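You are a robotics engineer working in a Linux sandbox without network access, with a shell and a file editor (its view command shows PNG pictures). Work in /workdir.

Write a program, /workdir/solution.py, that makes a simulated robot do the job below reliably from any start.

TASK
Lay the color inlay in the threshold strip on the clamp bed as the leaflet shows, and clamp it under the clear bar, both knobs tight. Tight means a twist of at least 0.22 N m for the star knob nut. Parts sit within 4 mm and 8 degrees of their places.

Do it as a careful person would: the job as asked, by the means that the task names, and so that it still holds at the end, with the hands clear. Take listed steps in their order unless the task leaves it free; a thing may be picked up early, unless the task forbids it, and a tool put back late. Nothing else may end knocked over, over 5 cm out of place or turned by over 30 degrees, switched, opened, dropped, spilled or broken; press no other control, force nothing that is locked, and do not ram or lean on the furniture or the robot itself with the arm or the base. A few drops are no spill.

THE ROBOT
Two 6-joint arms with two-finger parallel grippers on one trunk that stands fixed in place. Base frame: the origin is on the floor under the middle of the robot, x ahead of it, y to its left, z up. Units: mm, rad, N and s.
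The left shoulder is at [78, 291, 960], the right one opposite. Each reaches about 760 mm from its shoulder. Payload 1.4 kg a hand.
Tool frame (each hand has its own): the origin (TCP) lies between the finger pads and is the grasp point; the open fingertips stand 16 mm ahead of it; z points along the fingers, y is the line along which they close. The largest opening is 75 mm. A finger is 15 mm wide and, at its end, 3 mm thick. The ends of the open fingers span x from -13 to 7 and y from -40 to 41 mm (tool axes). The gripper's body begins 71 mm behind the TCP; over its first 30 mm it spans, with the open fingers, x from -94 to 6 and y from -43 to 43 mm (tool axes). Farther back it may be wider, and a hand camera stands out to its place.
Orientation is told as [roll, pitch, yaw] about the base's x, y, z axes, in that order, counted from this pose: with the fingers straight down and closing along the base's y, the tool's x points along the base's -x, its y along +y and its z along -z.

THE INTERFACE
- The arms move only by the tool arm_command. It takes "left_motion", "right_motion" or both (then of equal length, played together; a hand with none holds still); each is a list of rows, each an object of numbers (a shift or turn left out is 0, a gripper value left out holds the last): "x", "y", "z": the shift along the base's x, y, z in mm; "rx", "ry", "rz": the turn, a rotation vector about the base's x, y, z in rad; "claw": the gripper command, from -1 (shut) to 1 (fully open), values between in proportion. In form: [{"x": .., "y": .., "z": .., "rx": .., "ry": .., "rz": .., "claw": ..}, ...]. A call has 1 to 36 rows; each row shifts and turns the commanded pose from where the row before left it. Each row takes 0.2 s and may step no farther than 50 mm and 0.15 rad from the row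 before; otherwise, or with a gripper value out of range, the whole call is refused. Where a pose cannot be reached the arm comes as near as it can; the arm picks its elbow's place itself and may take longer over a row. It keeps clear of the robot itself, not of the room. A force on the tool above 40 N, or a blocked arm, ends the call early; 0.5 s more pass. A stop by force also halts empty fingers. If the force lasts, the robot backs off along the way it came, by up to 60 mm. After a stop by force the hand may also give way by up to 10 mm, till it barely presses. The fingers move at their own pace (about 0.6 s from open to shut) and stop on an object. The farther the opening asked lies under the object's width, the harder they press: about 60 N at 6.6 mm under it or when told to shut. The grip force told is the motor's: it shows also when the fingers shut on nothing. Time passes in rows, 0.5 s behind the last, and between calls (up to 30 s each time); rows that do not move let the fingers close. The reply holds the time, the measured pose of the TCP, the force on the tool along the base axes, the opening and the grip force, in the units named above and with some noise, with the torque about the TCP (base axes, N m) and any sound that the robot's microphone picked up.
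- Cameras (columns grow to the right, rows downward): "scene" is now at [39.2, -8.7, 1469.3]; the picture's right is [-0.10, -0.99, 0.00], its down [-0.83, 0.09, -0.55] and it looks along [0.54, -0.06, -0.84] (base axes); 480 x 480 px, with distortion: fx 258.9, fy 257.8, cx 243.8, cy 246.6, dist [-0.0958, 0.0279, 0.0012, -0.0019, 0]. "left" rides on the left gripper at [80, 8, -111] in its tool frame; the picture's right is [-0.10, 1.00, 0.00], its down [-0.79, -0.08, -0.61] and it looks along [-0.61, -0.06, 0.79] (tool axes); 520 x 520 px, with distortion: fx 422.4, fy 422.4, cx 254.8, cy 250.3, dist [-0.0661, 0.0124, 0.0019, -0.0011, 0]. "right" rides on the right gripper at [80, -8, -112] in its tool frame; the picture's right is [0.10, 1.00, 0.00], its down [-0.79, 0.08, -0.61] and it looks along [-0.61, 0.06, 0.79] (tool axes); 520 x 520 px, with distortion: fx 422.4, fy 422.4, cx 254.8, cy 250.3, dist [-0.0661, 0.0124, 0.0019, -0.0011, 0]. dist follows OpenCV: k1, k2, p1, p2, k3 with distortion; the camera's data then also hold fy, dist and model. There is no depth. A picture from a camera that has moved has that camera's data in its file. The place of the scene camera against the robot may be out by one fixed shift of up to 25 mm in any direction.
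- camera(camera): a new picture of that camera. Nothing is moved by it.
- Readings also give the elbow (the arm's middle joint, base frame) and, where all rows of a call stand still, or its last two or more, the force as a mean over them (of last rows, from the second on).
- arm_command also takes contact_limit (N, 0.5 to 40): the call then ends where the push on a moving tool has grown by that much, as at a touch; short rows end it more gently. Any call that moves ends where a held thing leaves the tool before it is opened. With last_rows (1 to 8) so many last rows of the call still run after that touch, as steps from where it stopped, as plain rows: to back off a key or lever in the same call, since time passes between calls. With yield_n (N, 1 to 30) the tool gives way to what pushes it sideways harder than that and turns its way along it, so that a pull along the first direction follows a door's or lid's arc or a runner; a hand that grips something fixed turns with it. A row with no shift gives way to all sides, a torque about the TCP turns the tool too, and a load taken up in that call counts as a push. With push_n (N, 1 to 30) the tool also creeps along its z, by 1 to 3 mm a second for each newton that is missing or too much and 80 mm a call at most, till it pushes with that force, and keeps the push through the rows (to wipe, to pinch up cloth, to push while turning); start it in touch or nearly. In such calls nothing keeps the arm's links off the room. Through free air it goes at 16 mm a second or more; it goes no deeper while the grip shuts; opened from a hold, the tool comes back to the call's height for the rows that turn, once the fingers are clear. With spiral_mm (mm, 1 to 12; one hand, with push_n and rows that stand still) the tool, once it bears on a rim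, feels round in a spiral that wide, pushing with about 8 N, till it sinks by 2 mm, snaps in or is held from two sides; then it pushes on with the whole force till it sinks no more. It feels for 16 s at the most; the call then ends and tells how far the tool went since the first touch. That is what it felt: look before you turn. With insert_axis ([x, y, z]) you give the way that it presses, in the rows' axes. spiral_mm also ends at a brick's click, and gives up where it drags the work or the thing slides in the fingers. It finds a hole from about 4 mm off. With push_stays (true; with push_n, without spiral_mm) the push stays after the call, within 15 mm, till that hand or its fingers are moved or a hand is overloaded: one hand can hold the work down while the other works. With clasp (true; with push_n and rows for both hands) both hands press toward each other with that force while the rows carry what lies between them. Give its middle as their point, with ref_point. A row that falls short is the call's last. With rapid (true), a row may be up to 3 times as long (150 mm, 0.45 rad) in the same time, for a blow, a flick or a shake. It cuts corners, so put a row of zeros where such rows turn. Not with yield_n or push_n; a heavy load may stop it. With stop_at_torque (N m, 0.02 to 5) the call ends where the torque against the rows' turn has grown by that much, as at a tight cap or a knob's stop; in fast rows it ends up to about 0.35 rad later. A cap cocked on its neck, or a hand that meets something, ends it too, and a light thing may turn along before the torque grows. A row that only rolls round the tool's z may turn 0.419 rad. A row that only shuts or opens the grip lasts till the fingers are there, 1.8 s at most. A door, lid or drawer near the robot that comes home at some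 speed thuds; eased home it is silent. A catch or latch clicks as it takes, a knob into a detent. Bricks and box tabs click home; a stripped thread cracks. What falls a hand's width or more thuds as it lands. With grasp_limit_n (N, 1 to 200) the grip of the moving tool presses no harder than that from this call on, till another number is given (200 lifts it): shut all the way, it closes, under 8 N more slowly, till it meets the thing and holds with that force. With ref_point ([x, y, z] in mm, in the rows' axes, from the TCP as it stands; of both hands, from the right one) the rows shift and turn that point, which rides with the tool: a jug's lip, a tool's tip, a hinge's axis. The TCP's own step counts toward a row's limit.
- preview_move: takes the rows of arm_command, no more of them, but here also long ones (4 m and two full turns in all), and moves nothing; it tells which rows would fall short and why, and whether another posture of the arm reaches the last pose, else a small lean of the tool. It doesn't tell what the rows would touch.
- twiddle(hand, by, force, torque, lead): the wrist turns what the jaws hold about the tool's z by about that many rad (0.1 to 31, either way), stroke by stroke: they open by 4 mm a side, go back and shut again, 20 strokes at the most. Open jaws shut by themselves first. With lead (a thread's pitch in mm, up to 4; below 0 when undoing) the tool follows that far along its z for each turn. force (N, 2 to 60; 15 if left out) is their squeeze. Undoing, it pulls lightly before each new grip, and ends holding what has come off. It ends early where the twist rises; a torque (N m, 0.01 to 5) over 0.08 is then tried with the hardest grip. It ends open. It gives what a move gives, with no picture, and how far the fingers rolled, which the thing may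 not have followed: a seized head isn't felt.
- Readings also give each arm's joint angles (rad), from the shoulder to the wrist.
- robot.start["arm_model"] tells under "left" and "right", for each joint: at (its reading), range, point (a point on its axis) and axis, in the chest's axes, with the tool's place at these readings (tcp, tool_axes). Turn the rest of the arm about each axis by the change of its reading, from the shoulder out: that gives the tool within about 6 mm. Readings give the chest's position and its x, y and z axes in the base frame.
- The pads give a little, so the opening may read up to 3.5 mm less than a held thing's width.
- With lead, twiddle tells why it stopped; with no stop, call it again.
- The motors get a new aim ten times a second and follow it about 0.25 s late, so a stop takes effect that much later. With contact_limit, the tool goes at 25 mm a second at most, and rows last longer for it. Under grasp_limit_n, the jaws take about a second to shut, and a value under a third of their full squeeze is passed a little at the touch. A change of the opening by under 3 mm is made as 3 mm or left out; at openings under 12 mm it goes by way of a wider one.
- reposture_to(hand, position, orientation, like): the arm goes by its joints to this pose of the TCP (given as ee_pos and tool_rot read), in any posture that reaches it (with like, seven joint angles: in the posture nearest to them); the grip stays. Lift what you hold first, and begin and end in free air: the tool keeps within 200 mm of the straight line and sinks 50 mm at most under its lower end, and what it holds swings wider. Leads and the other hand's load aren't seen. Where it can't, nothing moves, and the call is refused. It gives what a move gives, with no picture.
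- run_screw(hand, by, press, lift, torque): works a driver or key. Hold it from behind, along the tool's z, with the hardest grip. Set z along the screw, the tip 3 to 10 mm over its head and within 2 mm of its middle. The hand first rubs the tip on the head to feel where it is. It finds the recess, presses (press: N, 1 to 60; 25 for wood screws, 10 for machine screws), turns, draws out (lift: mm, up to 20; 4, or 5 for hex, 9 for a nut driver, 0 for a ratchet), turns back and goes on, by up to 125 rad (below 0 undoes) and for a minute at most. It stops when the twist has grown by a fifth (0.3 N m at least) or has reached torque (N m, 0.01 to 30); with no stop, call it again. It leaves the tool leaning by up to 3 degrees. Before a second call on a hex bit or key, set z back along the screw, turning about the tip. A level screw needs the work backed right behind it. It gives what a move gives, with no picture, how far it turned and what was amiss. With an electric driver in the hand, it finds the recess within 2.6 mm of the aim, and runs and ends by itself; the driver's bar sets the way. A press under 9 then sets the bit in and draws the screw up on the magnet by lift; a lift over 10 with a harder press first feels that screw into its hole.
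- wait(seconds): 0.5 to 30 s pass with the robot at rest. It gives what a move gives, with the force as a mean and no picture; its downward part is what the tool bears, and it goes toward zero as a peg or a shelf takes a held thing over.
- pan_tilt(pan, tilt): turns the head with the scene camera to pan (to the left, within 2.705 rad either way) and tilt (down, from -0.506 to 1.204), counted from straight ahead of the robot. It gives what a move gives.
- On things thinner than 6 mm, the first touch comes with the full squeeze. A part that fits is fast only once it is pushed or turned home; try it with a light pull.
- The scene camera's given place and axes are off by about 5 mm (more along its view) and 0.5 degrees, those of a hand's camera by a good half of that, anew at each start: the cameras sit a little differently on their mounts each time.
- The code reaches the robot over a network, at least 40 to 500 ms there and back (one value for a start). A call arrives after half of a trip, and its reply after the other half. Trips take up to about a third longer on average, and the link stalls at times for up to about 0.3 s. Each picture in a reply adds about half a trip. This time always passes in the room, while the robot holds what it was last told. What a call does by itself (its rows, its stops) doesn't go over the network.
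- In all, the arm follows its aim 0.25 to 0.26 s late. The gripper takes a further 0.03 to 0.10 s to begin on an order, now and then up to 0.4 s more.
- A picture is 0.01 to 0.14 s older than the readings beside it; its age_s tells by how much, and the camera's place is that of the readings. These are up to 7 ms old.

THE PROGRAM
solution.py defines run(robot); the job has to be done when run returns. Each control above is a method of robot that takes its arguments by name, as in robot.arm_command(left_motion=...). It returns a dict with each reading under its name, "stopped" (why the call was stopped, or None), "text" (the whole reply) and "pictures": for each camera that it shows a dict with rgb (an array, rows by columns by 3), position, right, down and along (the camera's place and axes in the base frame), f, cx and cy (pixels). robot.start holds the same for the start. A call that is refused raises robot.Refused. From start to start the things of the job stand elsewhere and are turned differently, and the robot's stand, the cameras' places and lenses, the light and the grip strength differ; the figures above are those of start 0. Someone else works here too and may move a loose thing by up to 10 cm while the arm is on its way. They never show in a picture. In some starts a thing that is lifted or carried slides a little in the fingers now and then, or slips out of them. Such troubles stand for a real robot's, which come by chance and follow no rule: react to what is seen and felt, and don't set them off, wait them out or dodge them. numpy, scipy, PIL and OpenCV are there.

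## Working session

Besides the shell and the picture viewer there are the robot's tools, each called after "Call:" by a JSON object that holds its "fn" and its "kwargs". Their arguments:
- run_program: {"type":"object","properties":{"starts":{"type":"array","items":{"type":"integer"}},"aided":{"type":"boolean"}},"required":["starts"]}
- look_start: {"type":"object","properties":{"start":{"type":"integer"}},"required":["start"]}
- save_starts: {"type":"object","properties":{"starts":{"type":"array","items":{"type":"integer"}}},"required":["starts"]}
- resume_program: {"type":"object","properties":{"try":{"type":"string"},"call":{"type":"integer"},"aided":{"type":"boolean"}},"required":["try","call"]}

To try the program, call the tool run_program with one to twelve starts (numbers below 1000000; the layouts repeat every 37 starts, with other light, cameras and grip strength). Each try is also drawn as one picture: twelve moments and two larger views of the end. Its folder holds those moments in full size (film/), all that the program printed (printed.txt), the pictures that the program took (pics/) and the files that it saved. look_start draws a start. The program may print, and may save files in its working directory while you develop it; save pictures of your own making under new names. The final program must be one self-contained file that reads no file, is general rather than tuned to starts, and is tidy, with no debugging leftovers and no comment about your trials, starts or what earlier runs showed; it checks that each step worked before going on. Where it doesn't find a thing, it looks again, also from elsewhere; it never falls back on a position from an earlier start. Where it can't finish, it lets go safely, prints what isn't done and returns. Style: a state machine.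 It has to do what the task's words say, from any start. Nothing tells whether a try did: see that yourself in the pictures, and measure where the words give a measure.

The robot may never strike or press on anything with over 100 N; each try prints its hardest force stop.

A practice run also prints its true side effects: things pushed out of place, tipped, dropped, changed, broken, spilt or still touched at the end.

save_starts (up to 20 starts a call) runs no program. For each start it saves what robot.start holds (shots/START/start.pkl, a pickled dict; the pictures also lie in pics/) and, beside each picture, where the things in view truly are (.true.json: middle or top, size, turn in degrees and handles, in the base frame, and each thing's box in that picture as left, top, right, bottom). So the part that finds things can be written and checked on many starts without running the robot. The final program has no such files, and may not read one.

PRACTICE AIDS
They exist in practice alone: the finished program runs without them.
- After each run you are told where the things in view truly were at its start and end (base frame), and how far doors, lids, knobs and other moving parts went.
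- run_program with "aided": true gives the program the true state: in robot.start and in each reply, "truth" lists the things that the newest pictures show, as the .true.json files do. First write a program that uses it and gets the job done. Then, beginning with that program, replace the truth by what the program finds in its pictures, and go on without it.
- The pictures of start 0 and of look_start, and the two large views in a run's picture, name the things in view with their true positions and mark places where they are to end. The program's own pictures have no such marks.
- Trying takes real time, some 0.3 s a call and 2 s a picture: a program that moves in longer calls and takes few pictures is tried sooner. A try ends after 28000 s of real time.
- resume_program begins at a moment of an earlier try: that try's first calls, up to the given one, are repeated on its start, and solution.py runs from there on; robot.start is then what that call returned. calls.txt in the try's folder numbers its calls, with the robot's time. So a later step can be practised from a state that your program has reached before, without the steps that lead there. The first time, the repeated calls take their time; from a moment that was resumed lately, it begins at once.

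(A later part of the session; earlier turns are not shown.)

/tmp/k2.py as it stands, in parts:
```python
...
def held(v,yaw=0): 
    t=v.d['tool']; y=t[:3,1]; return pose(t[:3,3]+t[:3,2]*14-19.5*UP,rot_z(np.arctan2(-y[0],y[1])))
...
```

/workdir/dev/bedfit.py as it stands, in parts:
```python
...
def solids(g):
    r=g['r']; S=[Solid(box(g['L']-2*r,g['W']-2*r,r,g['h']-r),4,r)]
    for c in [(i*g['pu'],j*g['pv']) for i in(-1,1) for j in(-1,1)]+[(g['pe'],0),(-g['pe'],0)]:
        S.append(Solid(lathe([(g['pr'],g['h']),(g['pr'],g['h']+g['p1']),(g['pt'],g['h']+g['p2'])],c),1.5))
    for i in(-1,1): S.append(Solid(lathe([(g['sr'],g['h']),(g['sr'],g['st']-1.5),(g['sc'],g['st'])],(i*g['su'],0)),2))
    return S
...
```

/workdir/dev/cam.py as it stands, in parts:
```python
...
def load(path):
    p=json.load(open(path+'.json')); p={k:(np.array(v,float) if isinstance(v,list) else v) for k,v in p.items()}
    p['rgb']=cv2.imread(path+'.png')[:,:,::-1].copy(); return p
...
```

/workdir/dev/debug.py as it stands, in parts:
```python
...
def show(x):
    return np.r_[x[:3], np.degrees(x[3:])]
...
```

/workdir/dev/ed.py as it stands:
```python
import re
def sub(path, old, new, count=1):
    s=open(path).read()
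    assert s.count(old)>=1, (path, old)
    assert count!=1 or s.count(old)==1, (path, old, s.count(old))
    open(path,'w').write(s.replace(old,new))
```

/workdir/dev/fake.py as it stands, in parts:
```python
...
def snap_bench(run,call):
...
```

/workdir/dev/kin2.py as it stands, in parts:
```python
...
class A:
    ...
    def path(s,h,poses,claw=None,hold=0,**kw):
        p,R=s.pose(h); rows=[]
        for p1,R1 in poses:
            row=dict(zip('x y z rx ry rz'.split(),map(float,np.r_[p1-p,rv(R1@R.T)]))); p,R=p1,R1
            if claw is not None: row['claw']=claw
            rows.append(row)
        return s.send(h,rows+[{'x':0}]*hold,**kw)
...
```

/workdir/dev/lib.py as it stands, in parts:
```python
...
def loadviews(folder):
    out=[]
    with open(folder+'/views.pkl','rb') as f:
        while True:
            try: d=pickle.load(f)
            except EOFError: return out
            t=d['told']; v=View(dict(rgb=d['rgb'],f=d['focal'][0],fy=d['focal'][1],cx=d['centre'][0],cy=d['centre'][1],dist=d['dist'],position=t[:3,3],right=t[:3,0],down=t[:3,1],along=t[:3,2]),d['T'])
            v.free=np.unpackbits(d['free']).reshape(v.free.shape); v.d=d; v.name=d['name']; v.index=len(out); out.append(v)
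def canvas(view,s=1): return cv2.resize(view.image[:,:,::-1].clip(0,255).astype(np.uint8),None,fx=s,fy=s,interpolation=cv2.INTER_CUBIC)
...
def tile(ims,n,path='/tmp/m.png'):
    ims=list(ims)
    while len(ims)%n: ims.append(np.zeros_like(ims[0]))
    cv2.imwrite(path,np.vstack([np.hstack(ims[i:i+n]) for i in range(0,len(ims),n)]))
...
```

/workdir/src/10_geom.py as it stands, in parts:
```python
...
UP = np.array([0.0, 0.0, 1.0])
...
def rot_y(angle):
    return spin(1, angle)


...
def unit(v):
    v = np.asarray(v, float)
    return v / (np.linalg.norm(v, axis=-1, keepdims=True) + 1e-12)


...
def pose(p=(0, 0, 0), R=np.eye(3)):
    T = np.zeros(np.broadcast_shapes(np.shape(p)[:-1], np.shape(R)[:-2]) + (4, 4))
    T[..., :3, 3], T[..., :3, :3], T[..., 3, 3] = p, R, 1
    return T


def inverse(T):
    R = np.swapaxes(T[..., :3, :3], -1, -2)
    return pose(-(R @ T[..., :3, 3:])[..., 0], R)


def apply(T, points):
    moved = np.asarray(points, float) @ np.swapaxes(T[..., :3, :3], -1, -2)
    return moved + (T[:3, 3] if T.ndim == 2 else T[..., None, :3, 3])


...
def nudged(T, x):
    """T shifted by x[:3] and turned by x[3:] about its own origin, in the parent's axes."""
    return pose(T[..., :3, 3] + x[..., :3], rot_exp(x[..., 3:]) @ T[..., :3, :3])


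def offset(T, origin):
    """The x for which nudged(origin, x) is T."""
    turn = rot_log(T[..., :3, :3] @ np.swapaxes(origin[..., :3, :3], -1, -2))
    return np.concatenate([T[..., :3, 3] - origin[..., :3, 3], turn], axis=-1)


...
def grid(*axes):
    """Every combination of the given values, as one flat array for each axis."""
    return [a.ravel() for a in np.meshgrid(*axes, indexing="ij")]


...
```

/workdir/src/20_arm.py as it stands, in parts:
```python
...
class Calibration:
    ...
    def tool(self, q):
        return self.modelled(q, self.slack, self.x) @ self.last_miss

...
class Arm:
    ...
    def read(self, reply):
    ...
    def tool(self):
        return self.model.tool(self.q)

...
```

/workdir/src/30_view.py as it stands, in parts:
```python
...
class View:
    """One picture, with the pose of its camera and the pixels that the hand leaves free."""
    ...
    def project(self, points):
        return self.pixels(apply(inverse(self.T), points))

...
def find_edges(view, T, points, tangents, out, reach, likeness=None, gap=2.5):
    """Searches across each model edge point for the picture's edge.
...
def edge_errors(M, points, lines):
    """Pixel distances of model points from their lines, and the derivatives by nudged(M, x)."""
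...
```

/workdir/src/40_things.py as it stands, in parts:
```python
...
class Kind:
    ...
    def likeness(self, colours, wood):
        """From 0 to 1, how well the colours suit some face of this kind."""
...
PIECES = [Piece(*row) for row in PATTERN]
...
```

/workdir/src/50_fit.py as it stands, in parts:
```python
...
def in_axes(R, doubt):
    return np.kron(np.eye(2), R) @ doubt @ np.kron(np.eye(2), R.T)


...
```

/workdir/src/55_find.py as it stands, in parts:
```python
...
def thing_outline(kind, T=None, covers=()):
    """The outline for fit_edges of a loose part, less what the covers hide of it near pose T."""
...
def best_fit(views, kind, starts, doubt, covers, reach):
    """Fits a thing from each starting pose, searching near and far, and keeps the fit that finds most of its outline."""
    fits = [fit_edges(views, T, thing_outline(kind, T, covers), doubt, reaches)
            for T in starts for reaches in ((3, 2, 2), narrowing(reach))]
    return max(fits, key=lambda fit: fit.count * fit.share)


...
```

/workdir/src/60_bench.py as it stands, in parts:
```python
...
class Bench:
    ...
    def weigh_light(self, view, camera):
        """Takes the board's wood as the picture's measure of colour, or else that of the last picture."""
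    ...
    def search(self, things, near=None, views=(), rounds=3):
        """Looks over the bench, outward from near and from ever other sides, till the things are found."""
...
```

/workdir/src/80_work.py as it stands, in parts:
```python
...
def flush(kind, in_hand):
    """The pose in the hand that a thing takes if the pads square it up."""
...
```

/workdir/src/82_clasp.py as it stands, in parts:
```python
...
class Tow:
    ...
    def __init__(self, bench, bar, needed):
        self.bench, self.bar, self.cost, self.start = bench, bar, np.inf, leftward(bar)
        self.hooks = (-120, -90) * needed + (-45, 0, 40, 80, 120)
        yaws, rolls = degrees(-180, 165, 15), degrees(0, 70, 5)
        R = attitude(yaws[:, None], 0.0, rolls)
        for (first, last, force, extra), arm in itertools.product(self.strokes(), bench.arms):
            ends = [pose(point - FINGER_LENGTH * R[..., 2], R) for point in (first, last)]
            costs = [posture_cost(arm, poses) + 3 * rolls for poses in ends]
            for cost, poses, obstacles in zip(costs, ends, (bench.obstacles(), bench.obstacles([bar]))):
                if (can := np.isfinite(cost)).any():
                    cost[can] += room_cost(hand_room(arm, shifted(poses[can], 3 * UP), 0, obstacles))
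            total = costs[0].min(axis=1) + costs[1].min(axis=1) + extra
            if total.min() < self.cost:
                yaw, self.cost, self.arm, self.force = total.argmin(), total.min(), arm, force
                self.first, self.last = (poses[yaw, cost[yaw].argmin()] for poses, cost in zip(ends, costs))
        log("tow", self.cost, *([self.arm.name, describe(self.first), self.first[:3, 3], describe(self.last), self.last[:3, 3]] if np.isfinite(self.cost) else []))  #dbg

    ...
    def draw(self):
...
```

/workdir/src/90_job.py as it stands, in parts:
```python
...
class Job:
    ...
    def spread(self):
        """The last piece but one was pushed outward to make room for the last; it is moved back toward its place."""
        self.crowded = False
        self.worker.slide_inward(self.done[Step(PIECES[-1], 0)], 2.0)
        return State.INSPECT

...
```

```bash
cd /workdir && exec 2>&1; python3 - <<'E'
exec(open('dev/ed.py').read())
sub('src/82_clasp.py','(-120, -90) * needed','(-120, -90) * bool(needed)')
E
cat dev/lib.py dev/fake.py dev/sheet.py; ls runs/036_start9; sed -n 60,260p runs/036_start9/dbg.txt | cut -c1-170 | grep -v '^     move'
```

```text
import glob,pickle,json,sys,time
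for _f in sorted(glob.glob('/workdir/src/*.py')): exec(compile(open(_f).read(),_f,'exec'))
np.set_printoptions(precision=1,suppress=True,linewidth=170)
VIEWS=[]; QUIET=[False]
def log(*a):
    if not QUIET[0]: print(*[round(float(x), 2) if isinstance(x, (float, np.floating)) else x for x in a])
def show(x): return np.r_[x[:3], np.degrees(x[3:])]
def record(*a): pass
def trace(*a): pass
def snapshot(*a): pass
def loadtrace(folder):
    out=[]
    with open(folder+'/trace.pkl','rb') as f:
        while True:
            try: out.append(pickle.load(f))
            except EOFError: return out
def loadpic(path):
    p=json.load(open(path+'.json')); p['rgb']=cv2.imread(path+'.png')[:,:,::-1].copy(); return p
def loadviews(folder):
    out=[]
    with open(folder+'/views.pkl','rb') as f:
        while True:
            try: d=pickle.load(f)
            except EOFError: return out
            t=d['told']; v=View(dict(rgb=d['rgb'],f=d['focal'][0],fy=d['focal'][1],cx=d['centre'][0],cy=d['centre'][1],dist=d['dist'],position=t[:3,3],right=t[:3,0],down=t[:3,1],along=t[:3,2]),d['T'])
            v.free=np.unpackbits(d['free']).reshape(v.free.shape); v.d=d; v.name=d['name']; v.index=len(out); out.append(v)
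def canvas(view,s=1): return cv2.resize(view.image[:,:,::-1].clip(0,255).astype(np.uint8),None,fx=s,fy=s,interpolation=cv2.INTER_CUBIC)
def dots(im,px,s=1,col=(0,255,0),r=0):
    for u,v in px:
        if abs(u)<2000 and abs(v)<2000: cv2.circle(im,(int(round((u+.5)*s-.5)),int(round((v+.5)*s-.5))),r,col,-1)
def draw(im,v,solid,T,s=1,col=(0,255,0),creases=False):
    dots(im,v.project(apply(T,edge_points(solid,apply(inverse(T),v.T[:3,3]),creases)[0])),s,col)
def tile(ims,n,path='/tmp/m.png'):
    ims=list(ims)
    while len(ims)%n: ims.append(np.zeros_like(ims[0]))
    cv2.imwrite(path,np.vstack([np.hstack(ims[i:i+n]) for i in range(0,len(ims),n)]))
BEDS={0:(567,-70),1:(517,-20),2:(517,30),3:(517,-20),4:(417,-70),5:(517,80),6:(567,30),7:(567,-20),8:(467,-20),9:(567,-20),10:(567,-20),11:(517,80),12:(567,-70),13:(467,-120),14:(467,-20),15:(517,30),16:(567,-70),17:(517,30),18:(467,80),19:(517,-70)}
def truth(s):
    t=json.load(open(f'/workdir/shots/{s%37}/pics/000_scene.true.json'))['things']
    for x in t: x['p']=np.array(x['centre'])-[*BEDS[s%37],752]
    return t
def describe(T):
    y=T[:3,1]; yaw=np.arctan2(-y[0],y[1]); roll=np.arcsin(y[2]); z=(rot_z(yaw)@rot_x(roll)).T@T[:3,2]
    return 'y%d l%d r%d'%tuple(np.rint(np.degrees([yaw,np.arctan2(-z[0],-z[2]),roll])))
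exec(open('/workdir/dev/lib.py').read())
QUIET[0]=True
_v=loadviews('/workdir/runs/009_start0'); MOUNTS={x.name:x.d['mount'] for x in _v[1:]}
KN={'star':KNOB,'grooved':STRIP,'clear':BAR,**{p.colour:p for p in PIECES}}
def fake_bench(s):
    class R: start=pickle.load(open(f'/workdir/shots/{s}/start.pkl','rb'))
    b=Bench(R)
    for a in b.arms: a.mount=MOUNTS[a.name]; a.model=Calibration(a.side,inverse(pose([*BEDS[s],752])))
    for t in truth(s):
        n=t['name'].split()[0]
        if n not in KN: continue
        k=KN[n]; th=[x for x in b.all_of(k) if x.T is None][0]
        yaw=np.radians(t['yaw']+(180 if n in('brown','green','black') else 0))
        if t['tilt']<60: T,_=lyings(k,t['p']*[1,1,0],[0],[yaw],degrees(3,46,1))
        else: T,_=lyings(k,t['p']*[1,1,0],range(1,len(k.rests)),yaw+degrees(-30,30,3),[])
        sc=np.array([abs(np.degrees(tilt(x))-t['tilt'])+abs(apply(x,k.middle)[2]-t['p'][2]) for x in T])
        th.T=T[sc.argmin()]
    return b
def desc(T):
    y=T[:3,1]; yaw=np.arctan2(-y[0],y[1]); roll=np.arcsin(y[2]); z=(rot_z(yaw)@rot_x(roll)).T@T[:3,2]
    return 'y%d l%d r%d'%tuple(np.rint(np.degrees([yaw,np.arctan2(-z[0],-z[2]),roll])))
def snap_bench(run,call):
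    s=int(run.split('start')[1]); b=fake_bench(s%37)
    with open(f'/workdir/runs/{run}/snaps.pkl','rb') as f:
        while True:
            n,d=pickle.load(f)
            if n==call: break
    b.bed_redness,b.light=d["red"],d.get("light") or {k:(w,w@TINT-0.02,240.) for k,w in d["wood"].items()}
    for t,x in zip(b.things,d["things"]): t.__dict__.update(x)
    for a,x in zip(b.arms,d["arms"]):
        a.model.__dict__.update(x["model"]); a.lag.__dict__.update(x["lag"]); a.__dict__.update(x["own"]); a.held=None if x["held"] is None else b.things[x["held"]]
    return b
exec(open('/workdir/dev/lib.py').read())
V=loadviews(sys.argv[1]); idx=eval(sys.argv[2]) if len(sys.argv)>2 else range(len(V)); ims=[]
for i in idx:
    v=V[i]; im=canvas(v)
    if v.name!='scene':
        if len(sys.argv)<4:
            for s in [BED,BOARD,*STUDS]: draw(im,v,s,np.eye(4))
        im=im[:380][::-1,::-1].copy()
    else: im=cv2.copyMakeBorder(im[50:430],0,0,20,20,0)
    cv2.putText(im,f'{i} {v.name}',(5,370),0,.6,(255,0,0),2); ims.append(im)
tile(ims,3)
calls.txt
dbg.txt
film
film.png
pics
printed.txt
snaps.pkl
solution.py
trace.pkl
views.pkl
  over [-1.7  0.8 12.1 -0.   0.3  0.4]
     press [-0.1 -0.1  4.5 -0.4  0.1  0. ]
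  ends [ 113.8    0.1    4.8 -114.2    0.1    6.2]
look 22 right (1.0, 70) at [-0.4  1.7 49.7] moved [ 0.5 -0.3 -0.5 -0.   0.  -0.1]
look 23 left (0.84, 180) at [ -3.6 163.  127.3] moved [-0.3 -0.5 -1.6 -0.2 -0.5 -0.2]
  held 1.0 135 moved [-0.2  0.   0.3  0.   0.2 -0. ] opening 55.8
  over [-0.5 -1.   8.7  0.1  0.4  0. ]
     press [ 0.2 -1.   3.5 -0.2  0.1 -0. ]
  ends [ 112.9   -0.2    4.1 -115.1   -0.1    4.9]
look 24 right (1.0, 58) at [-0.1  1.8 43. ] moved [ 0.2  0.6  0.5  0.  -0.   0. ]
look 25 left (0.73, 159) at [ -3.7 162.1 129.9] moved [-0.3 -1.3  1.4 -0.1  0.  -0.1]
  held 0.83 115 moved [-0.9  0.   0.4  0.  -0.  -0.2] opening 55.8
  ends [ 112.4    0.1   -0.2 -115.6   -0.2    2.6]
STATE CHECK ('strip', 0) call 70 t=152 cpu=19 rss=843
look 26 right (0.98, 119) at [-0.6  1.8 80.3] moved [ 0.2  0.5  0.7 -0.  -0.1  0. ]
  inlay 1.0 111 [-0.1  0.   0.1  0.  -0.  -0.1]
STATE CHOOSE ('strip', 0) call 71 t=152 cpu=19 rss=843
STATE FIND ('black piece', 0) call 71 t=152 cpu=19 rss=843
STATE TAKE ('black piece', 0) call 71 t=152 cpu=19 rss=843
plan black piece left 2.03 y-127 l18 r0 [ 49.  258.4  24. ] 41.6
look 27 left (1.0, 32) at [ 50.1 255.1  71.3] moved [ 2.1 -3.5  1.7 -0.1 -0.1 -0.1]
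  found black piece 17.71 1.0 [ 52.  264.    6.1] 54.47 0.0
plan black piece left 1.86 y-126 l18 r0 [ 47.5 257.6  24. ] 41.6
     press [ 1.2  0.   0.5 -0.1 -0.2  0. ]
  at grip [ 1.1  0.2  0.5 -0.1 -0.2  0. ]
  closed 29.7 [ 0.3  0.4 -0.3 -0.  -0.1 -0. ]
look 28 left (1.0, 12) at [ 44.8 259.8  47. ] moved [0. 0. 0. 0. 0. 0.]
  held 0.9 27 moved [-3.7 -1.   5.8  0.6 -2.6 -0.9] opening 29.7
STATE LAY ('black piece', 0) call 84 t=189 cpu=21 rss=843
  gap 4.25 0.25 11.7
look 29 left (0.98, 173) at [  1.9 108.4  76.5] moved [-0.3  0.4 -0.2  0.   0.1 -0.1]
  inlay 0.85 88 [ 0.2 -0.3  0.1  0.   0.  -0. ]
  held 0.77 23 moved [ 0.3 -0.3 -0.1 -0.2 -0.4  0.3] opening 29.7
     press [-2.   1.1 -3.4  0.5  0.5  0.3]
     press [-10.6   1.6  -2.2   0.5   2.   -0.5]
     press [-8.3  1.1 -4.5  0.7  2.2 -0.1]
     press [ 1.4  9.3 -0.2  1.4  0.1  0.9]
STATE CHECK ('black piece', 0) call 100 t=232 cpu=21 rss=843
look 30 left (0.96, 196) at [  0.7 122.5 100.9] moved [ 1.6  0.4 -0.3 -0.  -0.   0. ]
  inlay 0.75 91 [-0.2 -0.   0.1  0.  -0.  -0. ]
  lies 0.29 12 riding 0.44 18 False slide 0.23
look 31 left (0.98, 273) at [-30.9 114.8 129.9] moved [ 0.9 -0.2 -0.1  0.   0.1  0. ]
  inlay 0.85 295 [-0.2 -0.2  0.1  0.  -0.1 -0. ]
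  lies 0.1 4 riding 0.3 14 True slide 0.24
look 32 left (0.9, 181) at [-14.8  87.9  99.4] moved [ 1.1 -0.9  1.2 -0.4  0.4 -0.1]
  inlay 0.86 204 [-0.  -0.   0.2  0.   0.   0. ]
  lies 0.12 4 riding 0.4 20 False slide 0.83
SETBACK the black piece does not lie in its place
STATE RECOVER ('black piece', 0) call 105 t=244 cpu=23 rss=843
STATE CHOOSE ('black piece', 0) call 112 t=254 cpu=23 rss=843
STATE FIND ('black piece', 0) call 112 t=254 cpu=23 rss=843
look 33 left (0.97, 332) at [-125.9  130.3  233.6] moved [-0.1 -0.3 -0.3  0.   0.  -0.1]
  found black piece 15.67 0.89 [  2.3 112.8  38.4] -87.83 0.3
STATE TAKE ('black piece', 0) call 114 t=260 cpu=26 rss=1164
plan black piece left 0.87 y92 l30 r0 [  2.  120.8  56.2] 41.6
look 34 left (0.98, 223) at [  1.4 121.6 102.6] moved [-0.3 -0.3 -0.6 -0.   0.1 -0.1]
  found black piece 15.84 0.95 [  1.3 113.1  41.1] -88.14 9.04
plan black piece left 2.51 y92 l48 r9 [  4.  107.4  57.1] 41.6
look 35 left (0.87, 194) at [ 11.5 107.8 103.8] moved [-0.1  0.2 -0.3  0.  -0.1 -0.2]
  found black piece 14.77 0.87 [  1.4 113.1  38.7] -88.79 0.91
plan black piece left 1.22 y91 l36 r1 [  1.5 118.   56. ] 41.6
     press [-0.5  0.3 -0.2 -0.   0.1  0.1]
  at grip [-0.7  0.8  0.8  0.1  0.2  0.1]
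  closed 29.4 [-0.7  0.5  0.4  0.   0.3  0.3]
look 36 left (0.97, 193) at [ -0.6 117.9  83.1] moved [-0.2 -0.4 -1.3  0.   0.1 -0.2]
  held 1.0 20 moved [ 0.3  0.7 -0.5  0.1  0.1 -0.6] opening 29.4
STATE LAY ('black piece', 0) call 126 t=290 cpu=32 rss=1164
  gap 4.25 0.25 11.6
look 37 left (0.97, 172) at [  0.5 107.   72.1] moved [-0.1  0.1  0.1  0.  -0.  -0.1]
  inlay 0.88 89 [-0.1 -0.   0.1  0.  -0.  -0. ]
  held 1.0 20 moved [ 0.2 -0.1 -0.2  0.2  0.1 -0.2] opening 29.4
     press [-0.2  0.2  0.5  0.1 -0.  -0. ]
     press [-0.8 -0.7 -1.  -0.1 -0.2 -0.2]
     press [-1.3 -0.1 -1.8  0.6  0.2 -0.1]
     press [ 0.2  1.3 -1.4  0.   0.4  0.1]
STATE CHECK ('black piece', 0) call 144 t=322 cpu=33 rss=1164
look 38 left (0.95, 220) at [  1.8 110.2  92.6] moved [ 0.  -0.6 -0.2 -0.  -0.  -0.2]
  inlay 0.91 126 [ 0.   0.7  0.1  0.   0.  -0.1]
  lies 0.88 29 riding 1.0 41 False slide 1.49
STATE CHOOSE ('black piece', 0) call 145 t=322 cpu=33 rss=1164
STATE FIND ('black piece', 1) call 145 t=322 cpu=33 rss=1164
STATE TAKE ('black piece', 1) call 145 t=322 cpu=33 rss=1164
plan black piece left 7.57 y-8 l-18 r-3 [-154.   412.3   23.1] 41.28
look 39 left (0.94, 80) at [-151.3  411.3   65.2] moved [ 2.1 -1.6 -1.6 -0.   0.1  0. ]
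SETBACK the black piece is not where it was
STATE RECOVER ('black piece', 1) call 147 t=329 cpu=36 rss=1164
STATE CHOOSE ('black piece', 1) call 154 t=341 cpu=36 rss=1164
STATE FIND ('black piece', 1) call 154 t=341 cpu=36 rss=1164
look 40 left (0.9, 162) at [-228.9  419.2  250.5] moved [ 1.2  0.2 -0.5  0.   0.1  0.1]
look 41 left (1.0, 182) at [-123.7  290.6  253.9] moved [ 0.7  0.2 -0.2 -0.1 -0.1  0.1]
look 42 left (0.9, 265) at [-277.1  168.6  253.3] moved [0.3 0.1 0.4 0.1 0.2 0.1]
look 43 left (0.94, 414) at [-184.    25.4  239.2] moved [ 0.3 -0.1 -0.1 -0.  -0.1  0. ]
look 44 left (1.0, 67) at [-42.1 400.3 217. ] moved [ 0.1  0.   0.1 -0.  -0.   0. ]
look 45 left (1.0, 232) at [-53.8 150.  221.8] moved [ 0.4 -0.5  0.1 -0.1 -0.1  0. ]
  found black piece 16.18 0.85 [ -7.1 108.3  44. ] -90.21 23.88
STATE TAKE ('black piece', 1) call 166 t=367 cpu=47 rss=1170
plan black piece left 3.77 y-90 l-12 r24 [-14.2 117.3  60. ] 41.6
look 46 left (0.92, 309) at [-30.7 122.2 100. ] moved [-0.4  1.3  0.2 -0.1 -0.1  0.1]
  found black piece 10.06 0.7 [ -7.4 117.7  47.8] -90.44 10.52
plan black piece left 5.41 y-90 l-12 r10 [ -9.8 126.7  61.4] 44.35
     press [ 0.2  0.6 -0.6  0.   0.1  0.2]
  at grip [ 0.4 -0.5  0.7  0.   0.1 -0.1]
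  closed 0.0 [ 0.8 -0.1  0.9 -0.   0.   0.2]
SETBACK the grip on the black piece missed
STATE RECOVER ('black piece', 1) call 179 t=408 cpu=60 rss=1170
STATE CHOOSE ('black piece', 1) call 181 t=410 cpu=60 rss=1170
STATE FIND ('black piece', 1) call 181 t=410 cpu=60 rss=1170
STATE TAKE ('black piece', 1) call 181 t=410 cpu=60 rss=1170
plan black piece left 4.87 y90 l18 r0 [ -7.3 123.   65.1] 41.6
look 47 left (0.97, 185) at [ -6.4 121.4 113.6] moved [ 0.5 -0.2  0.2  0.  -0.1 -0.1]
  found black piece 6.61 0.75 [ -2.3 103.1  56.5] -95.34 40.45
plan black piece left 3.63 y89 l30 r-5 [ -3.4 109.8  70.3] 41.6
     press [-0.1 -0.1  0.1  0.  -0.   0.1]
  at grip [ 0.5 -0.3  0.2  0.  -0.   0.4]
  closed 0.0 [ 0.  -0.1 -0.6  0.   0.1  0.5]
SETBACK the grip on the black piece missed
STATE RECOVER ('black piece', 1) call 195 t=448 cpu=64 rss=1170
STATE CHOOSE ('black piece', 1) call 197 t=450 cpu=64 rss=1170
STATE FIND ('black piece', 1) call 197 t=450 cpu=64 rss=1170
STATE TAKE ('black piece', 1) call 197 t=450 cpu=64 rss=1170
plan black piece left 5.47 y89 l30 r-5 [ -3.6 107.9  71.9] 41.6
look 48 left (0.94, 223) at [ -6.1 110.4 117.2] moved [ 0.4  0.7  0.2 -0.  -0.1  0.1]
SETBACK the black piece is not where it was
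STATE RECOVER ('black piece', 1) call 199 t=453 cpu=65 rss=1170
STATE CHOOSE ('black piece', 1) call 201 t=455 cpu=65 rss=1170
STATE FIND ('black piece', 1) call 201 t=455 cpu=65 rss=1170
look 49 left (0.95, 350) at [-124.1  102.7  233.4] moved [ 0.  -0.  -0.1  0.   0.  -0. ]
look 50 left (0.86, 259) at [-229.5  168.6  252.5] moved [ 0.1 -0.   0.3  0.2  0.  -0. ]
look 51 left (0.97, 214) at [-37.3 242.8 220.2] moved [ 0.1 -0.2  0.1 -0.  -0.  -0. ]
look 52 right (0.96, 215) at [-38.6 -65.9 211.6] moved [-0.3  0.8 -0.4  0.1  0.   0. ]
look 53 left (1.0, 138) at [-104.1  367.9  254.7] moved [ 0.7  0.1 -0.6 -0.  -0.1  0.1]
look 54 right (1.0, 232) at [-155.3 -166.5  250.9] moved [-0.5  0.5  0.5 -0.1  0.  -0. ]
  found black piece 22.65 0.98 [-130.6 -292.1    6. ] 93.76 0.01
STATE TAKE ('black piece', 1) call 216 t=501 cpu=77 rss=1172
plan black piece right 0.57 y-86 l18 r0 [-130.1 -299.9   24. ] 41.6
look 55 right (0.93, 26) at [-129.8 -298.1   69.3] moved [ 0.7  0.2 -0.2  0.  -0.   0. ]
  found black piece 17.34 0.99 [-131.3 -293.1    6.1] 94.06 0.0
plan black piece right 0.6 y-86 l18 r0 [-130.7 -300.9   24.1] 41.6
     press [-0.1 -0.3 -0.5  0.1  0.3 -0.1]
  at grip [ 1.6 -1.   0.2 -0.1 -0.  -0.1]
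  closed 29.4 [ 1.8 -1.1  0.  -0.1 -0.1 -0.2]
look 56 right (1.0, 20) at [-127.4 -303.    53.4] moved [0. 0. 0. 0. 0. 0.]
  held 0.93 28 moved [-3.8  0.9  5.   0.7 -1.7  0.1] opening 29.4
STATE LAY ('black piece', 1) call 226 t=520 cpu=78 rss=1172
  gap 4.25 0.25 11.7
look 57 right (0.98, 164) at [  -0.7 -108.4   75.7] moved [ 0.3 -0.1  0.3  0.   0.   0. ]
  inlay 0.75 103 [-0.1  0.3  0.1 -0.  -0.  -0.1]
  held 0.93 28 moved [-0.2  0.1  0.1  0.2 -0.9 -0.2] opening 29.4
     press [-2.5 -1.3 -6.4 -0.5  0.8 -0.2]
     press [-1.3 -0.4 -4.7 -0.2  0.2  0.3]
     press [-2.1 -1.3 -6.7 -1.   0.4  0.1]
     press [ 1.6 -7.8 -0.6 -1.4  0.2 -0.4]
STATE CHECK ('black piece', 1) call 241 t=550 cpu=79 rss=1172
look 58 right (0.95, 178) at [   3.4 -120.4  100.3] moved [ 0.3 -0.2  0.3  0.  -0.  -0. ]
  inlay 0.78 96 [-0.3  0.3  0.1 -0.  -0.  -0.2]
  lies 0.37 15 riding 0.68 28 False slide 2.44
look 59 right (0.97, 255) at [ -28.6 -108.7  123.3] moved [ 0.6 -0.   0.5  0.   0.  -0.1]
  inlay 0.87 320 [-0.3  0.5  0.1  0.  -0.1 -0.2]
  lies 0.51 21 riding 0.73 30 True slide -2.73
look 60 right (0.88, 187) at [-15.9 -83.2  95.5] moved [2.3 1.6 2.  0.3 0.1 0.1]
```

```bash
cd /workdir && cat > dev/t_held.py <<'E'
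exec(open('/workdir/dev/fake.py').read())
run='036_start9'; V=loadviews('runs/'+run); ims=[]
for call,i,mv in ((84,28,[-3.7,-1.,5.8,0.6,-2.6,-0.9]),(226,56,[-3.8,0.9,5.,0.7,-1.7,0.1]),(126,36,[0.3,0.7,-0.5,.1,.1,-.6])):
    b=snap_bench(run,call); arm=[a for a in b.arms if a.held][0]; v=V[i]; b.weigh_light(v,v.name)
    x=np.r_[mv[:3],np.radians(mv[3:])]
    T0=v.d['tool']@nudged(arm.in_hand,-x); T1=v.d['tool']@arm.in_hand
    im=canvas(v,3)
    draw(im,v,arm.held.kind.solids[0],T0,3,(0,255,0),True); draw(im,v,arm.held.kind.solids[0],T1,3,(0,0,255),True)
    c=np.int32(v.project(apply(T0,arm.held.kind.middle))*3)
    ims.append(im[c[1]-250:c[1]+250,c[0]-280:c[0]+280][::-1,::-1].copy())
tile(ims,3)
E
python3 dev/t_held.py
```

```text
(no output)
```

View /tmp/m.png

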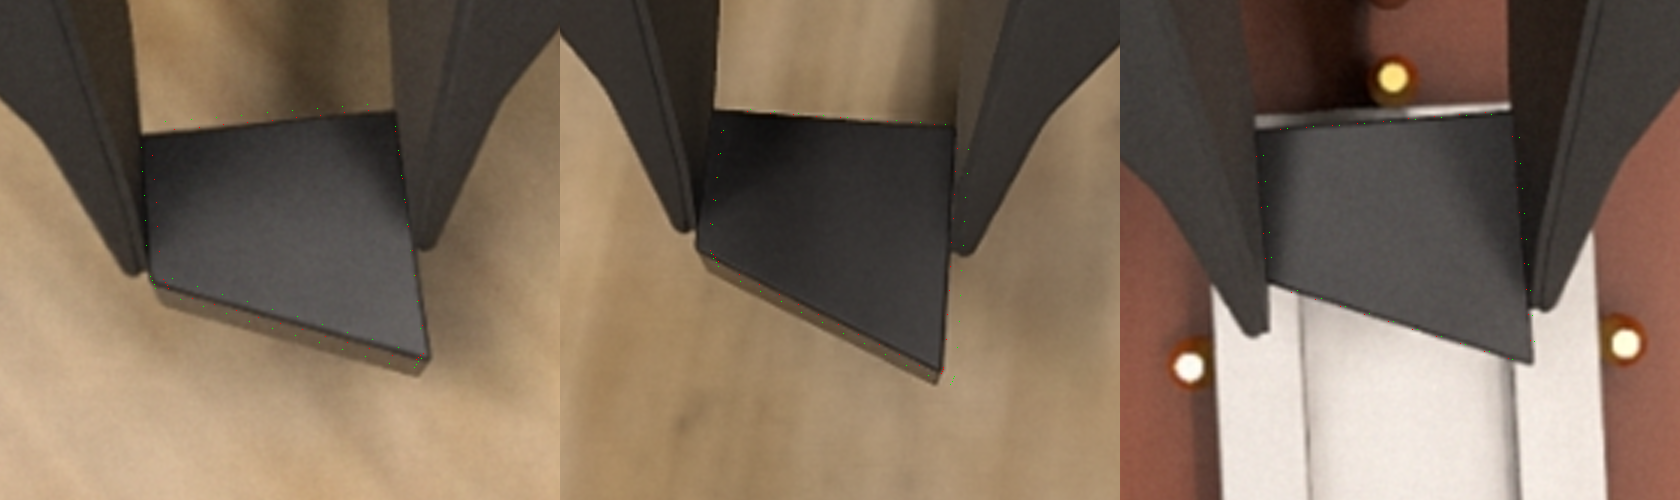

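```bash
cd /workdir && cat > dev/heldset.py <<'E'
exec(open('/workdir/dev/fake.py').read())
import re,os
def cases(runs):
    """(run, snap call, view index, moved, share) for each first fit after a take that led to LAY."""
    for run in runs:
        L=open(f'runs/{run}/dbg.txt').read().split('\n')
        for i,l in enumerate(L):
            if l.startswith('STATE LAY') and L[i-1].startswith('  held') and 'piece' in l:
                mv=np.array([float(x) for x in re.search(r'moved \[(.*)\]',L[i-1]).group(1).split()])
                j=i-2
                while not L[j].startswith('look'): j-=1
                yield run,int(re.search(r'call (\d+)',l).group(1)),int(L[j].split()[1]),mv,float(L[i-1].split()[1]),l.split("'")[1]
if __name__=='__main__':
    runs=sorted(os.path.basename(p) for p in glob.glob('runs/03[0-6]_*') if os.path.exists(p+'/dbg.txt'))
    for c in cases(runs):
        if np.linalg.norm(c[3][:3])>2.2 or c[4]<0.8: print(c)
    print(len(list(cases(runs))))
E
python3 dev/heldset.py
```

```text
('033_start1', 447, 82, array([ 1.1, -0.5, -0. , -0.8, -3.2,  2.3]), 0.76, 'brown piece')
('036_start16', 130, 31, array([-4. , -1.8, -0.6,  0.7, -0.9, -0. ]), 1.0, 'black piece')
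('036_start16', 239, 47, array([-0.7,  1.4,  0.8,  0.9, -1.2, -2.3]), 0.73, 'pink piece')
('036_start17', 786, 149, array([ 0.4, -1.9,  0.5, -0.1,  0.6, -0.4]), 0.74, 'blue piece')
('036_start4', 228, 49, array([ 1.9,  1.4, -2. ,  1.8, 22.4, -2.1]), 0.85, 'green piece')
('036_start9', 84, 28, array([-3.7, -1. ,  5.8,  0.6, -2.6, -0.9]), 0.9, 'black piece')
('036_start9', 226, 56, array([-3.8,  0.9,  5. ,  0.7, -1.7,  0.1]), 0.93, 'black piece')
96
```

```bash
cd /workdir && cat > dev/t_held2.py <<'E'
__name__='x'; exec(open('/workdir/dev/heldset.py').read())
runs=sorted(os.path.basename(p) for p in glob.glob('runs/03[0-6]_*') if os.path.exists(p+'/dbg.txt'))
C=[]; last=None
if not os.path.exists('/tmp/held.pkl'):
    for run,call,i,mv,share,name in cases(runs):
        if run!=last: V=loadviews('runs/'+run); last=run
        b=snap_bench(run,call); arm=[a for a in b.arms if a.held][0]; v=V[i]
        for u in V[max(1,i-6):i+1]:
            if u.name==v.name: pass
        b.weigh_light(v,v.name)
        x=np.r_[mv[:3],np.radians(mv[3:])]
        v.image=v.image.astype(np.uint8); v.d={k:a for k,a in v.d.items() if k!='rgb'}
        C.append(dict(run=run,call=call,i=i,mv=mv,share=share,k=PIECES.index(arm.held.kind),tool=arm.tool,exp=nudged(arm.in_hand,-x),view=v.__dict__.copy(),opening=arm.opening))
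        v.image=v.image.astype(np.float32)
    pickle.dump(C,open('/tmp/held.pkl','wb'))
C=pickle.load(open('/tmp/held.pkl','rb'))
for c in C:
    v=View.__new__(View); v.__dict__.update(c['view']); v.image=v.image.astype(np.float32); c['v']=v
E
cat > /tmp/a.py <<'E'
exec(open('/workdir/dev/t_held2.py').read())
for c in C:
    if c['run']=='036_start9' and c['i'] in (28,56):
        v=c['v']; kind=PIECES[c['k']]
        for T in (c['tool']@c['exp'], c['tool']@nudged(c['exp'],np.r_[c['mv'][:3],np.radians(c['mv'][3:])])):
            eye=apply(inverse(T),v.T[:3,3]); s=kind.solids[0]
            print('faces',np.round(s.planes[:,:3]@unit(eye),2).tolist())
            for pts,tg,out,lk in thing_outline(kind,T)(v,eye,2):
                p,l,st=find_edges(v,T,pts,tg,out,2,lk); e,_=edge_errors(inverse(v.T)@T,p,l)
                print(len(pts),len(p)); print(np.c_[p,st,e].T)
E
python3 /tmp/a.py
```

```text
faces [-0.98, -0.02, -0.22, 0.21, 0.02, 0.98]
51 36
[[  5.9   8.9  11.8 -14.8 -14.8 -14.8 -14.8 -14.8 -14.8 -14.8 -14.8 -14.8  14.8  14.8  14.8  14.8  13.7  12.6  11.5  10.4   9.3   8.3   7.2   6.1   5.    3.9  13.7
   12.6  11.5  10.4   9.3   8.3   7.2   6.1   5.    3.9]
 [ 14.8  14.8  14.8  11.8   8.9   5.9   3.    0.   -3.   -5.9  -8.9 -11.8  14.8  14.8  14.8  14.8  12.1   9.4   6.7   4.    1.3  -1.3  -4.   -6.7  -9.4 -12.1  12.1
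    9.4   6.7   4.    1.3  -1.3  -4.   -6.7  -9.4 -12.1]
 [ 12.1  12.1  12.1  12.1  12.1  12.1  12.1  12.1  12.1  12.1  12.1  12.1   2.4   4.8   7.3   9.7   0.    0.    0.    0.    0.    0.    0.    0.    0.    0.   12.1
   12.1  12.1  12.1  12.1  12.1  12.1  12.1  12.1  12.1]
 [ 47.1  47.6  49.1   2.7   1.2   0.    0.4   1.8   0.    0.5   0.    0.    0.    0.   10.9  10.8   0.    0.    0.    2.4   0.    0.    0.    0.    0.    3.6  49.2
   48.   48.3  47.7  47.9  46.9  46.7  40.1   4.2   3.1]
 [ -0.    0.3   0.5  -0.5  -1.7   1.8  -1.7  -0.2   1.8   0.5  -0.6   1.8   1.8   1.8   1.4  -0.5  -1.8  -1.8  -1.8  -0.6  -1.8  -1.8  -1.8  -1.8  -1.8   0.8   0.2
    0.4   0.7   0.8   1.    1.2   1.4   1.7  -1.7  -0.2]]
faces [-0.98, -0.02, -0.18, 0.17, 0.02, 0.98]
41 30
[[  5.9   8.9  11.8 -14.8 -14.8 -14.8 -14.8 -14.8 -14.8 -14.8 -14.8 -14.8  14.8  14.8  14.8  14.8  13.7  12.6  11.5  10.4   9.3   8.3   7.2   6.1   5.    3.9   2.8
    2.8   2.8   2.8]
 [ 14.8  14.8  14.8  11.8   8.9   5.9   3.    0.   -3.   -5.9  -8.9 -11.8  14.8  14.8  14.8  14.8  12.1   9.4   6.7   4.    1.3  -1.3  -4.   -6.7  -9.4 -12.1 -14.8
  -14.8 -14.8 -14.8]
 [ 12.1  12.1  12.1  12.1  12.1  12.1  12.1  12.1  12.1  12.1  12.1  12.1   2.4   4.8   7.3   9.7   0.    0.    0.    0.    0.    0.    0.    0.    0.    0.    2.4
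    4.8   7.3   9.7]
 [ 47.2  47.5  49.2  53.6  47.3  29.3  36.   50.8  54.6  57.8  61.7  63.5  13.5   0.   19.1  33.3  47.7  45.1  41.6  47.9  47.3  46.2  48.4  48.3  46.7  48.8  28.2
   19.   17.2   0. ]
 [ -0.5  -0.3  -0.1   0.5   0.2   0.1   0.3   0.4   0.5   0.5   0.4   0.4   0.2   1.8  -0.2  -0.   -0.5  -0.5  -0.4  -0.4  -0.4  -0.3  -0.2  -0.3  -0.2  -0.    0.8
   -1.4  -0.5  -1.3]]
faces [-0.98, 0.04, -0.22, 0.19, -0.04, 0.98]
41 29
[[  5.9   8.9  11.8 -14.8 -14.8 -14.8 -14.8 -14.8 -14.8 -14.8 -14.8  14.8  14.8  14.8  14.8  13.7  12.6  11.5  10.4   9.3   8.3   7.2   6.1   5.    3.9   2.8   2.8
    2.8   2.8]
 [ 14.8  14.8  14.8   8.9   5.9   3.    0.   -3.   -5.9  -8.9 -11.8  14.8  14.8  14.8  14.8  12.1   9.4   6.7   4.    1.3  -1.3  -4.   -6.7  -9.4 -12.1 -14.8 -14.8
  -14.8 -14.8]
 [ 12.1  12.1  12.1  12.1  12.1  12.1  12.1  12.1  12.1  12.1  12.1   2.4   4.8   7.3   9.7   0.    0.    0.    0.    0.    0.    0.    0.    0.    0.    2.4   4.8
    7.3   9.7]
 [  0.    0.    1.5  48.7  54.4  65.1  63.5  64.5  66.   69.2  62.1   0.1   0.    0.    0.    0.    0.    0.    0.    0.    0.    0.    0.    0.    0.   42.8  40.1
   37.4   0. ]
 [  0.5   1.4  -1.5   0.4   0.8   0.6   0.8   0.8   0.8   0.8   0.6   1.3   1.1   0.9   0.9  -1.8  -1.8  -1.8  -1.8  -1.8  -1.8  -1.8  -1.8  -1.8  -1.8  -1.4  -0.3
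    0.6  -1.3]]
faces [-0.98, 0.05, -0.19, 0.16, -0.05, 0.98]
41 30
[[  5.9   8.9  11.8 -14.8 -14.8 -14.8 -14.8 -14.8 -14.8 -14.8 -14.8 -14.8  14.8  14.8  14.8  14.8  13.7  12.6  11.5  10.4   9.3   8.3   7.2   6.1   5.    3.9   2.8
    2.8   2.8   2.8]
 [ 14.8  14.8  14.8  11.8   8.9   5.9   3.    0.   -3.   -5.9  -8.9 -11.8  14.8  14.8  14.8  14.8  12.1   9.4   6.7   4.    1.3  -1.3  -4.   -6.7  -9.4 -12.1 -14.8
  -14.8 -14.8 -14.8]
 [ 12.1  12.1  12.1  12.1  12.1  12.1  12.1  12.1  12.1  12.1  12.1  12.1   2.4   4.8   7.3   9.7   0.    0.    0.    0.    0.    0.    0.    0.    0.    0.    2.4
    4.8   7.3   9.7]
 [ 59.7  60.8  64.   30.9  51.3  57.3  65.3  65.8  66.   64.6  68.9  69.4  53.   61.   62.8  62.   49.1  47.9  47.7  48.7  47.8  48.   48.1  47.5  48.8  48.1  47.1
   45.9   0.    5. ]
 [ -0.1  -0.4  -0.1   0.    0.2   0.3   0.4   0.1   0.4   0.2   0.3  -0.   -0.1  -0.    0.1   0.2  -0.2  -0.2  -0.2  -0.2  -0.2  -0.1  -0.2  -0.2  -0.3  -0.2   0.5
    1.1  -1.8  -0.9]]
```

```bash
cd /workdir && cat > /tmp/a.py <<'E'
exec(open('/workdir/dev/t_held2.py').read())
old_outline=thing_outline
def variant(mode,g):
    def thing_outline(kind,T=None,covers=()):
        def outline(view,eye,reach):
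            def alike(inside,outside): return kind.likeness(inside,view.wood)
            solid=kind.solids[0]
            sight=unit(solid.points-eye)
            a,b=-(solid.face_a*sight).sum(1),-(solid.face_b*sight).sum(1)
            hi,lo=np.maximum(a,b),np.minimum(a,b)
            out=unit(np.cross(solid.tangents,sight)); out*=np.where((out*(solid.face_a+solid.face_b)).sum(1)<0,-1,1)[:,None]
            if mode=='drop':
                k=(hi>g)&((lo<=g)|(reach<5))
                yield solid.points[k],solid.tangents[k],out[k],alike
            else:
                k=(hi>g)&((lo<=g)|(reach<5))
                yield solid.points[k],solid.tangents[k],out[k],alike
                k=(hi<=g)&(hi>0.08)&(lo<0)
                if k.any(): yield solid.points[k],solid.tangents[k],out[k],None
        return outline
    return thing_outline
def held(c):
    kind=PIECES[c['k']]; tool=c['tool']; views=[c['v']]
    turn=2.5/kind.radius; doubt=in_axes(tool[:3,:3],spread(2.5,1.5,2,turn/3,turn/2,turn/2))
    fit=best_fit(views,kind,tool@np.array([c['exp'],flush(kind,c['exp'])]),doubt,[],10)
    if fit.share<0.7:
        x, z, dip = grid((0, -4, 4), (0, 4), np.radians((0, -12, 12, -25, 25)))
        slid = pose(np.c_[x, 0 * x, z + 12], rot_y(dip)) @ pose(-12 * UP) @ c['exp']
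        fit = best_fit(views, kind, [fit.T, *tool @ slid], doubt, [], 6)
    return np.r_[show(offset(inverse(tool)@fit.T,c['exp'])),fit.share,fit.count]
R={}
for name,f in (('old',old_outline),('drop.25',variant('drop',.25)),('both.25',variant('both',.25)),('both.35',variant('both',.35))):
    thing_outline=f
    r=R[name]=np.array([held(c) for c in C])
    print(name,'median abs',np.round(np.median(abs(r),axis=0),2).tolist(),'p90',np.round(np.percentile(abs(r),90,axis=0),2).tolist(),'share10',np.percentile(r[:,6],10))
    for c,x in zip(C,r):
        if np.linalg.norm(x[:3])>2.2 or x[6]<0.7 or abs(x[4])>4: print('   ',c['run'],c['i'],PIECES[c['k']].colour,x)
E
python3 /tmp/a.py
```

```text
old median abs [0.4, 0.7, 0.3, 0.21, 0.3, 0.31, 1.0, 27.0] p90 [0.99, 1.45, 1.07, 0.58, 1.9, 0.81, 1.0, 36.0] share10 0.9215384615384616
    036_start0 26 black [-0.6  2.1 -0.3 -0.5  0.3 -0.4  1.  19. ]
    036_start16 31 black [-4.  -1.8 -0.6  0.7 -0.9  0.   1.  34. ]
    036_start16 47 pink [ 0.2  0.6  2.9 -0.2  1.3  0.6  1.  36. ]
    036_start4 49 green [ 1.9  1.4 -2.   1.8 22.4 -2.1  0.9 29. ]
    036_start6 54 pink [-1.2 -2.1 -0.3  0.   0.3  0.3  1.  19. ]
    036_start9 28 black [-1.6 -1.5  2.5  1.1 -5.3 -0.3  0.9 28. ]
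    036_start9 56 black [-3.8  0.9  5.   0.7 -1.7  0.1  0.9 28. ]
drop.25 median abs [0.4, 0.6, 0.34, 0.19, 0.24, 0.32, 1.0, 22.0] p90 [0.99, 1.39, 0.93, 0.54, 1.29, 0.81, 1.0, 36.0] share10 0.9177927927927928
    036_start0 26 black [-0.6  2.1 -0.3 -0.5  0.3 -0.4  1.  19. ]
    036_start0 71 brown [ 0.8 -1.9 -0.9 -0.7 -0.1 -0.6  1.  23. ]
    036_start16 31 black [-4.  -1.8 -0.6  0.7 -0.9  0.   1.  34. ]
    036_start4 49 green [ 1.9  1.4 -2.   1.8 22.4 -2.1  0.9 29. ]
    036_start6 54 pink [-1.2 -2.1 -0.3  0.   0.3  0.3  1.  19. ]
both.25 median abs [0.4, 0.65, 0.32, 0.2, 0.29, 0.32, 1.0, 32.5] p90 [1.0, 1.41, 0.93, 0.57, 1.29, 0.81, 1.0, 37.5] share10 0.9428571428571428
    036_start0 26 black [-0.6  2.1 -0.3 -0.5  0.3 -0.4  1.  19. ]
    036_start0 71 brown [ 0.8 -1.9 -0.9 -0.7 -0.1 -0.6  1.  23. ]
    036_start10 31 black [-0.6 -2.2  1.5  0.2 -0.7  0.2  0.9 33. ]
    036_start16 31 black [-4.  -1.8 -0.6  0.7 -0.9  0.   1.  34. ]
    036_start4 49 green [ 1.9  1.4 -2.   1.8 22.4 -2.1  0.9 29. ]
    036_start6 54 pink [-1.2 -2.1 -0.3  0.   0.3  0.3  1.  19. ]
both.35 median abs [0.4, 0.65, 0.32, 0.2, 0.29, 0.32, 1.0, 32.5] p90 [1.0, 1.41, 0.93, 0.57, 1.29, 0.81, 1.0, 37.5] share10 0.9428571428571428
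    036_start0 26 black [-0.6  2.1 -0.3 -0.5  0.3 -0.4  1.  19. ]
    036_start0 71 brown [ 0.8 -1.9 -0.9 -0.7 -0.1 -0.6  1.  23. ]
    036_start10 31 black [-0.6 -2.2  1.5  0.2 -0.7  0.2  0.9 33. ]
    036_start16 31 black [-4.  -1.8 -0.6  0.7 -0.9  0.   1.  34. ]
    036_start4 49 green [ 1.9  1.4 -2.   1.8 22.4 -2.1  0.9 29. ]
    036_start6 54 pink [-1.2 -2.1 -0.3  0.   0.3  0.3  1.  19. ]
```

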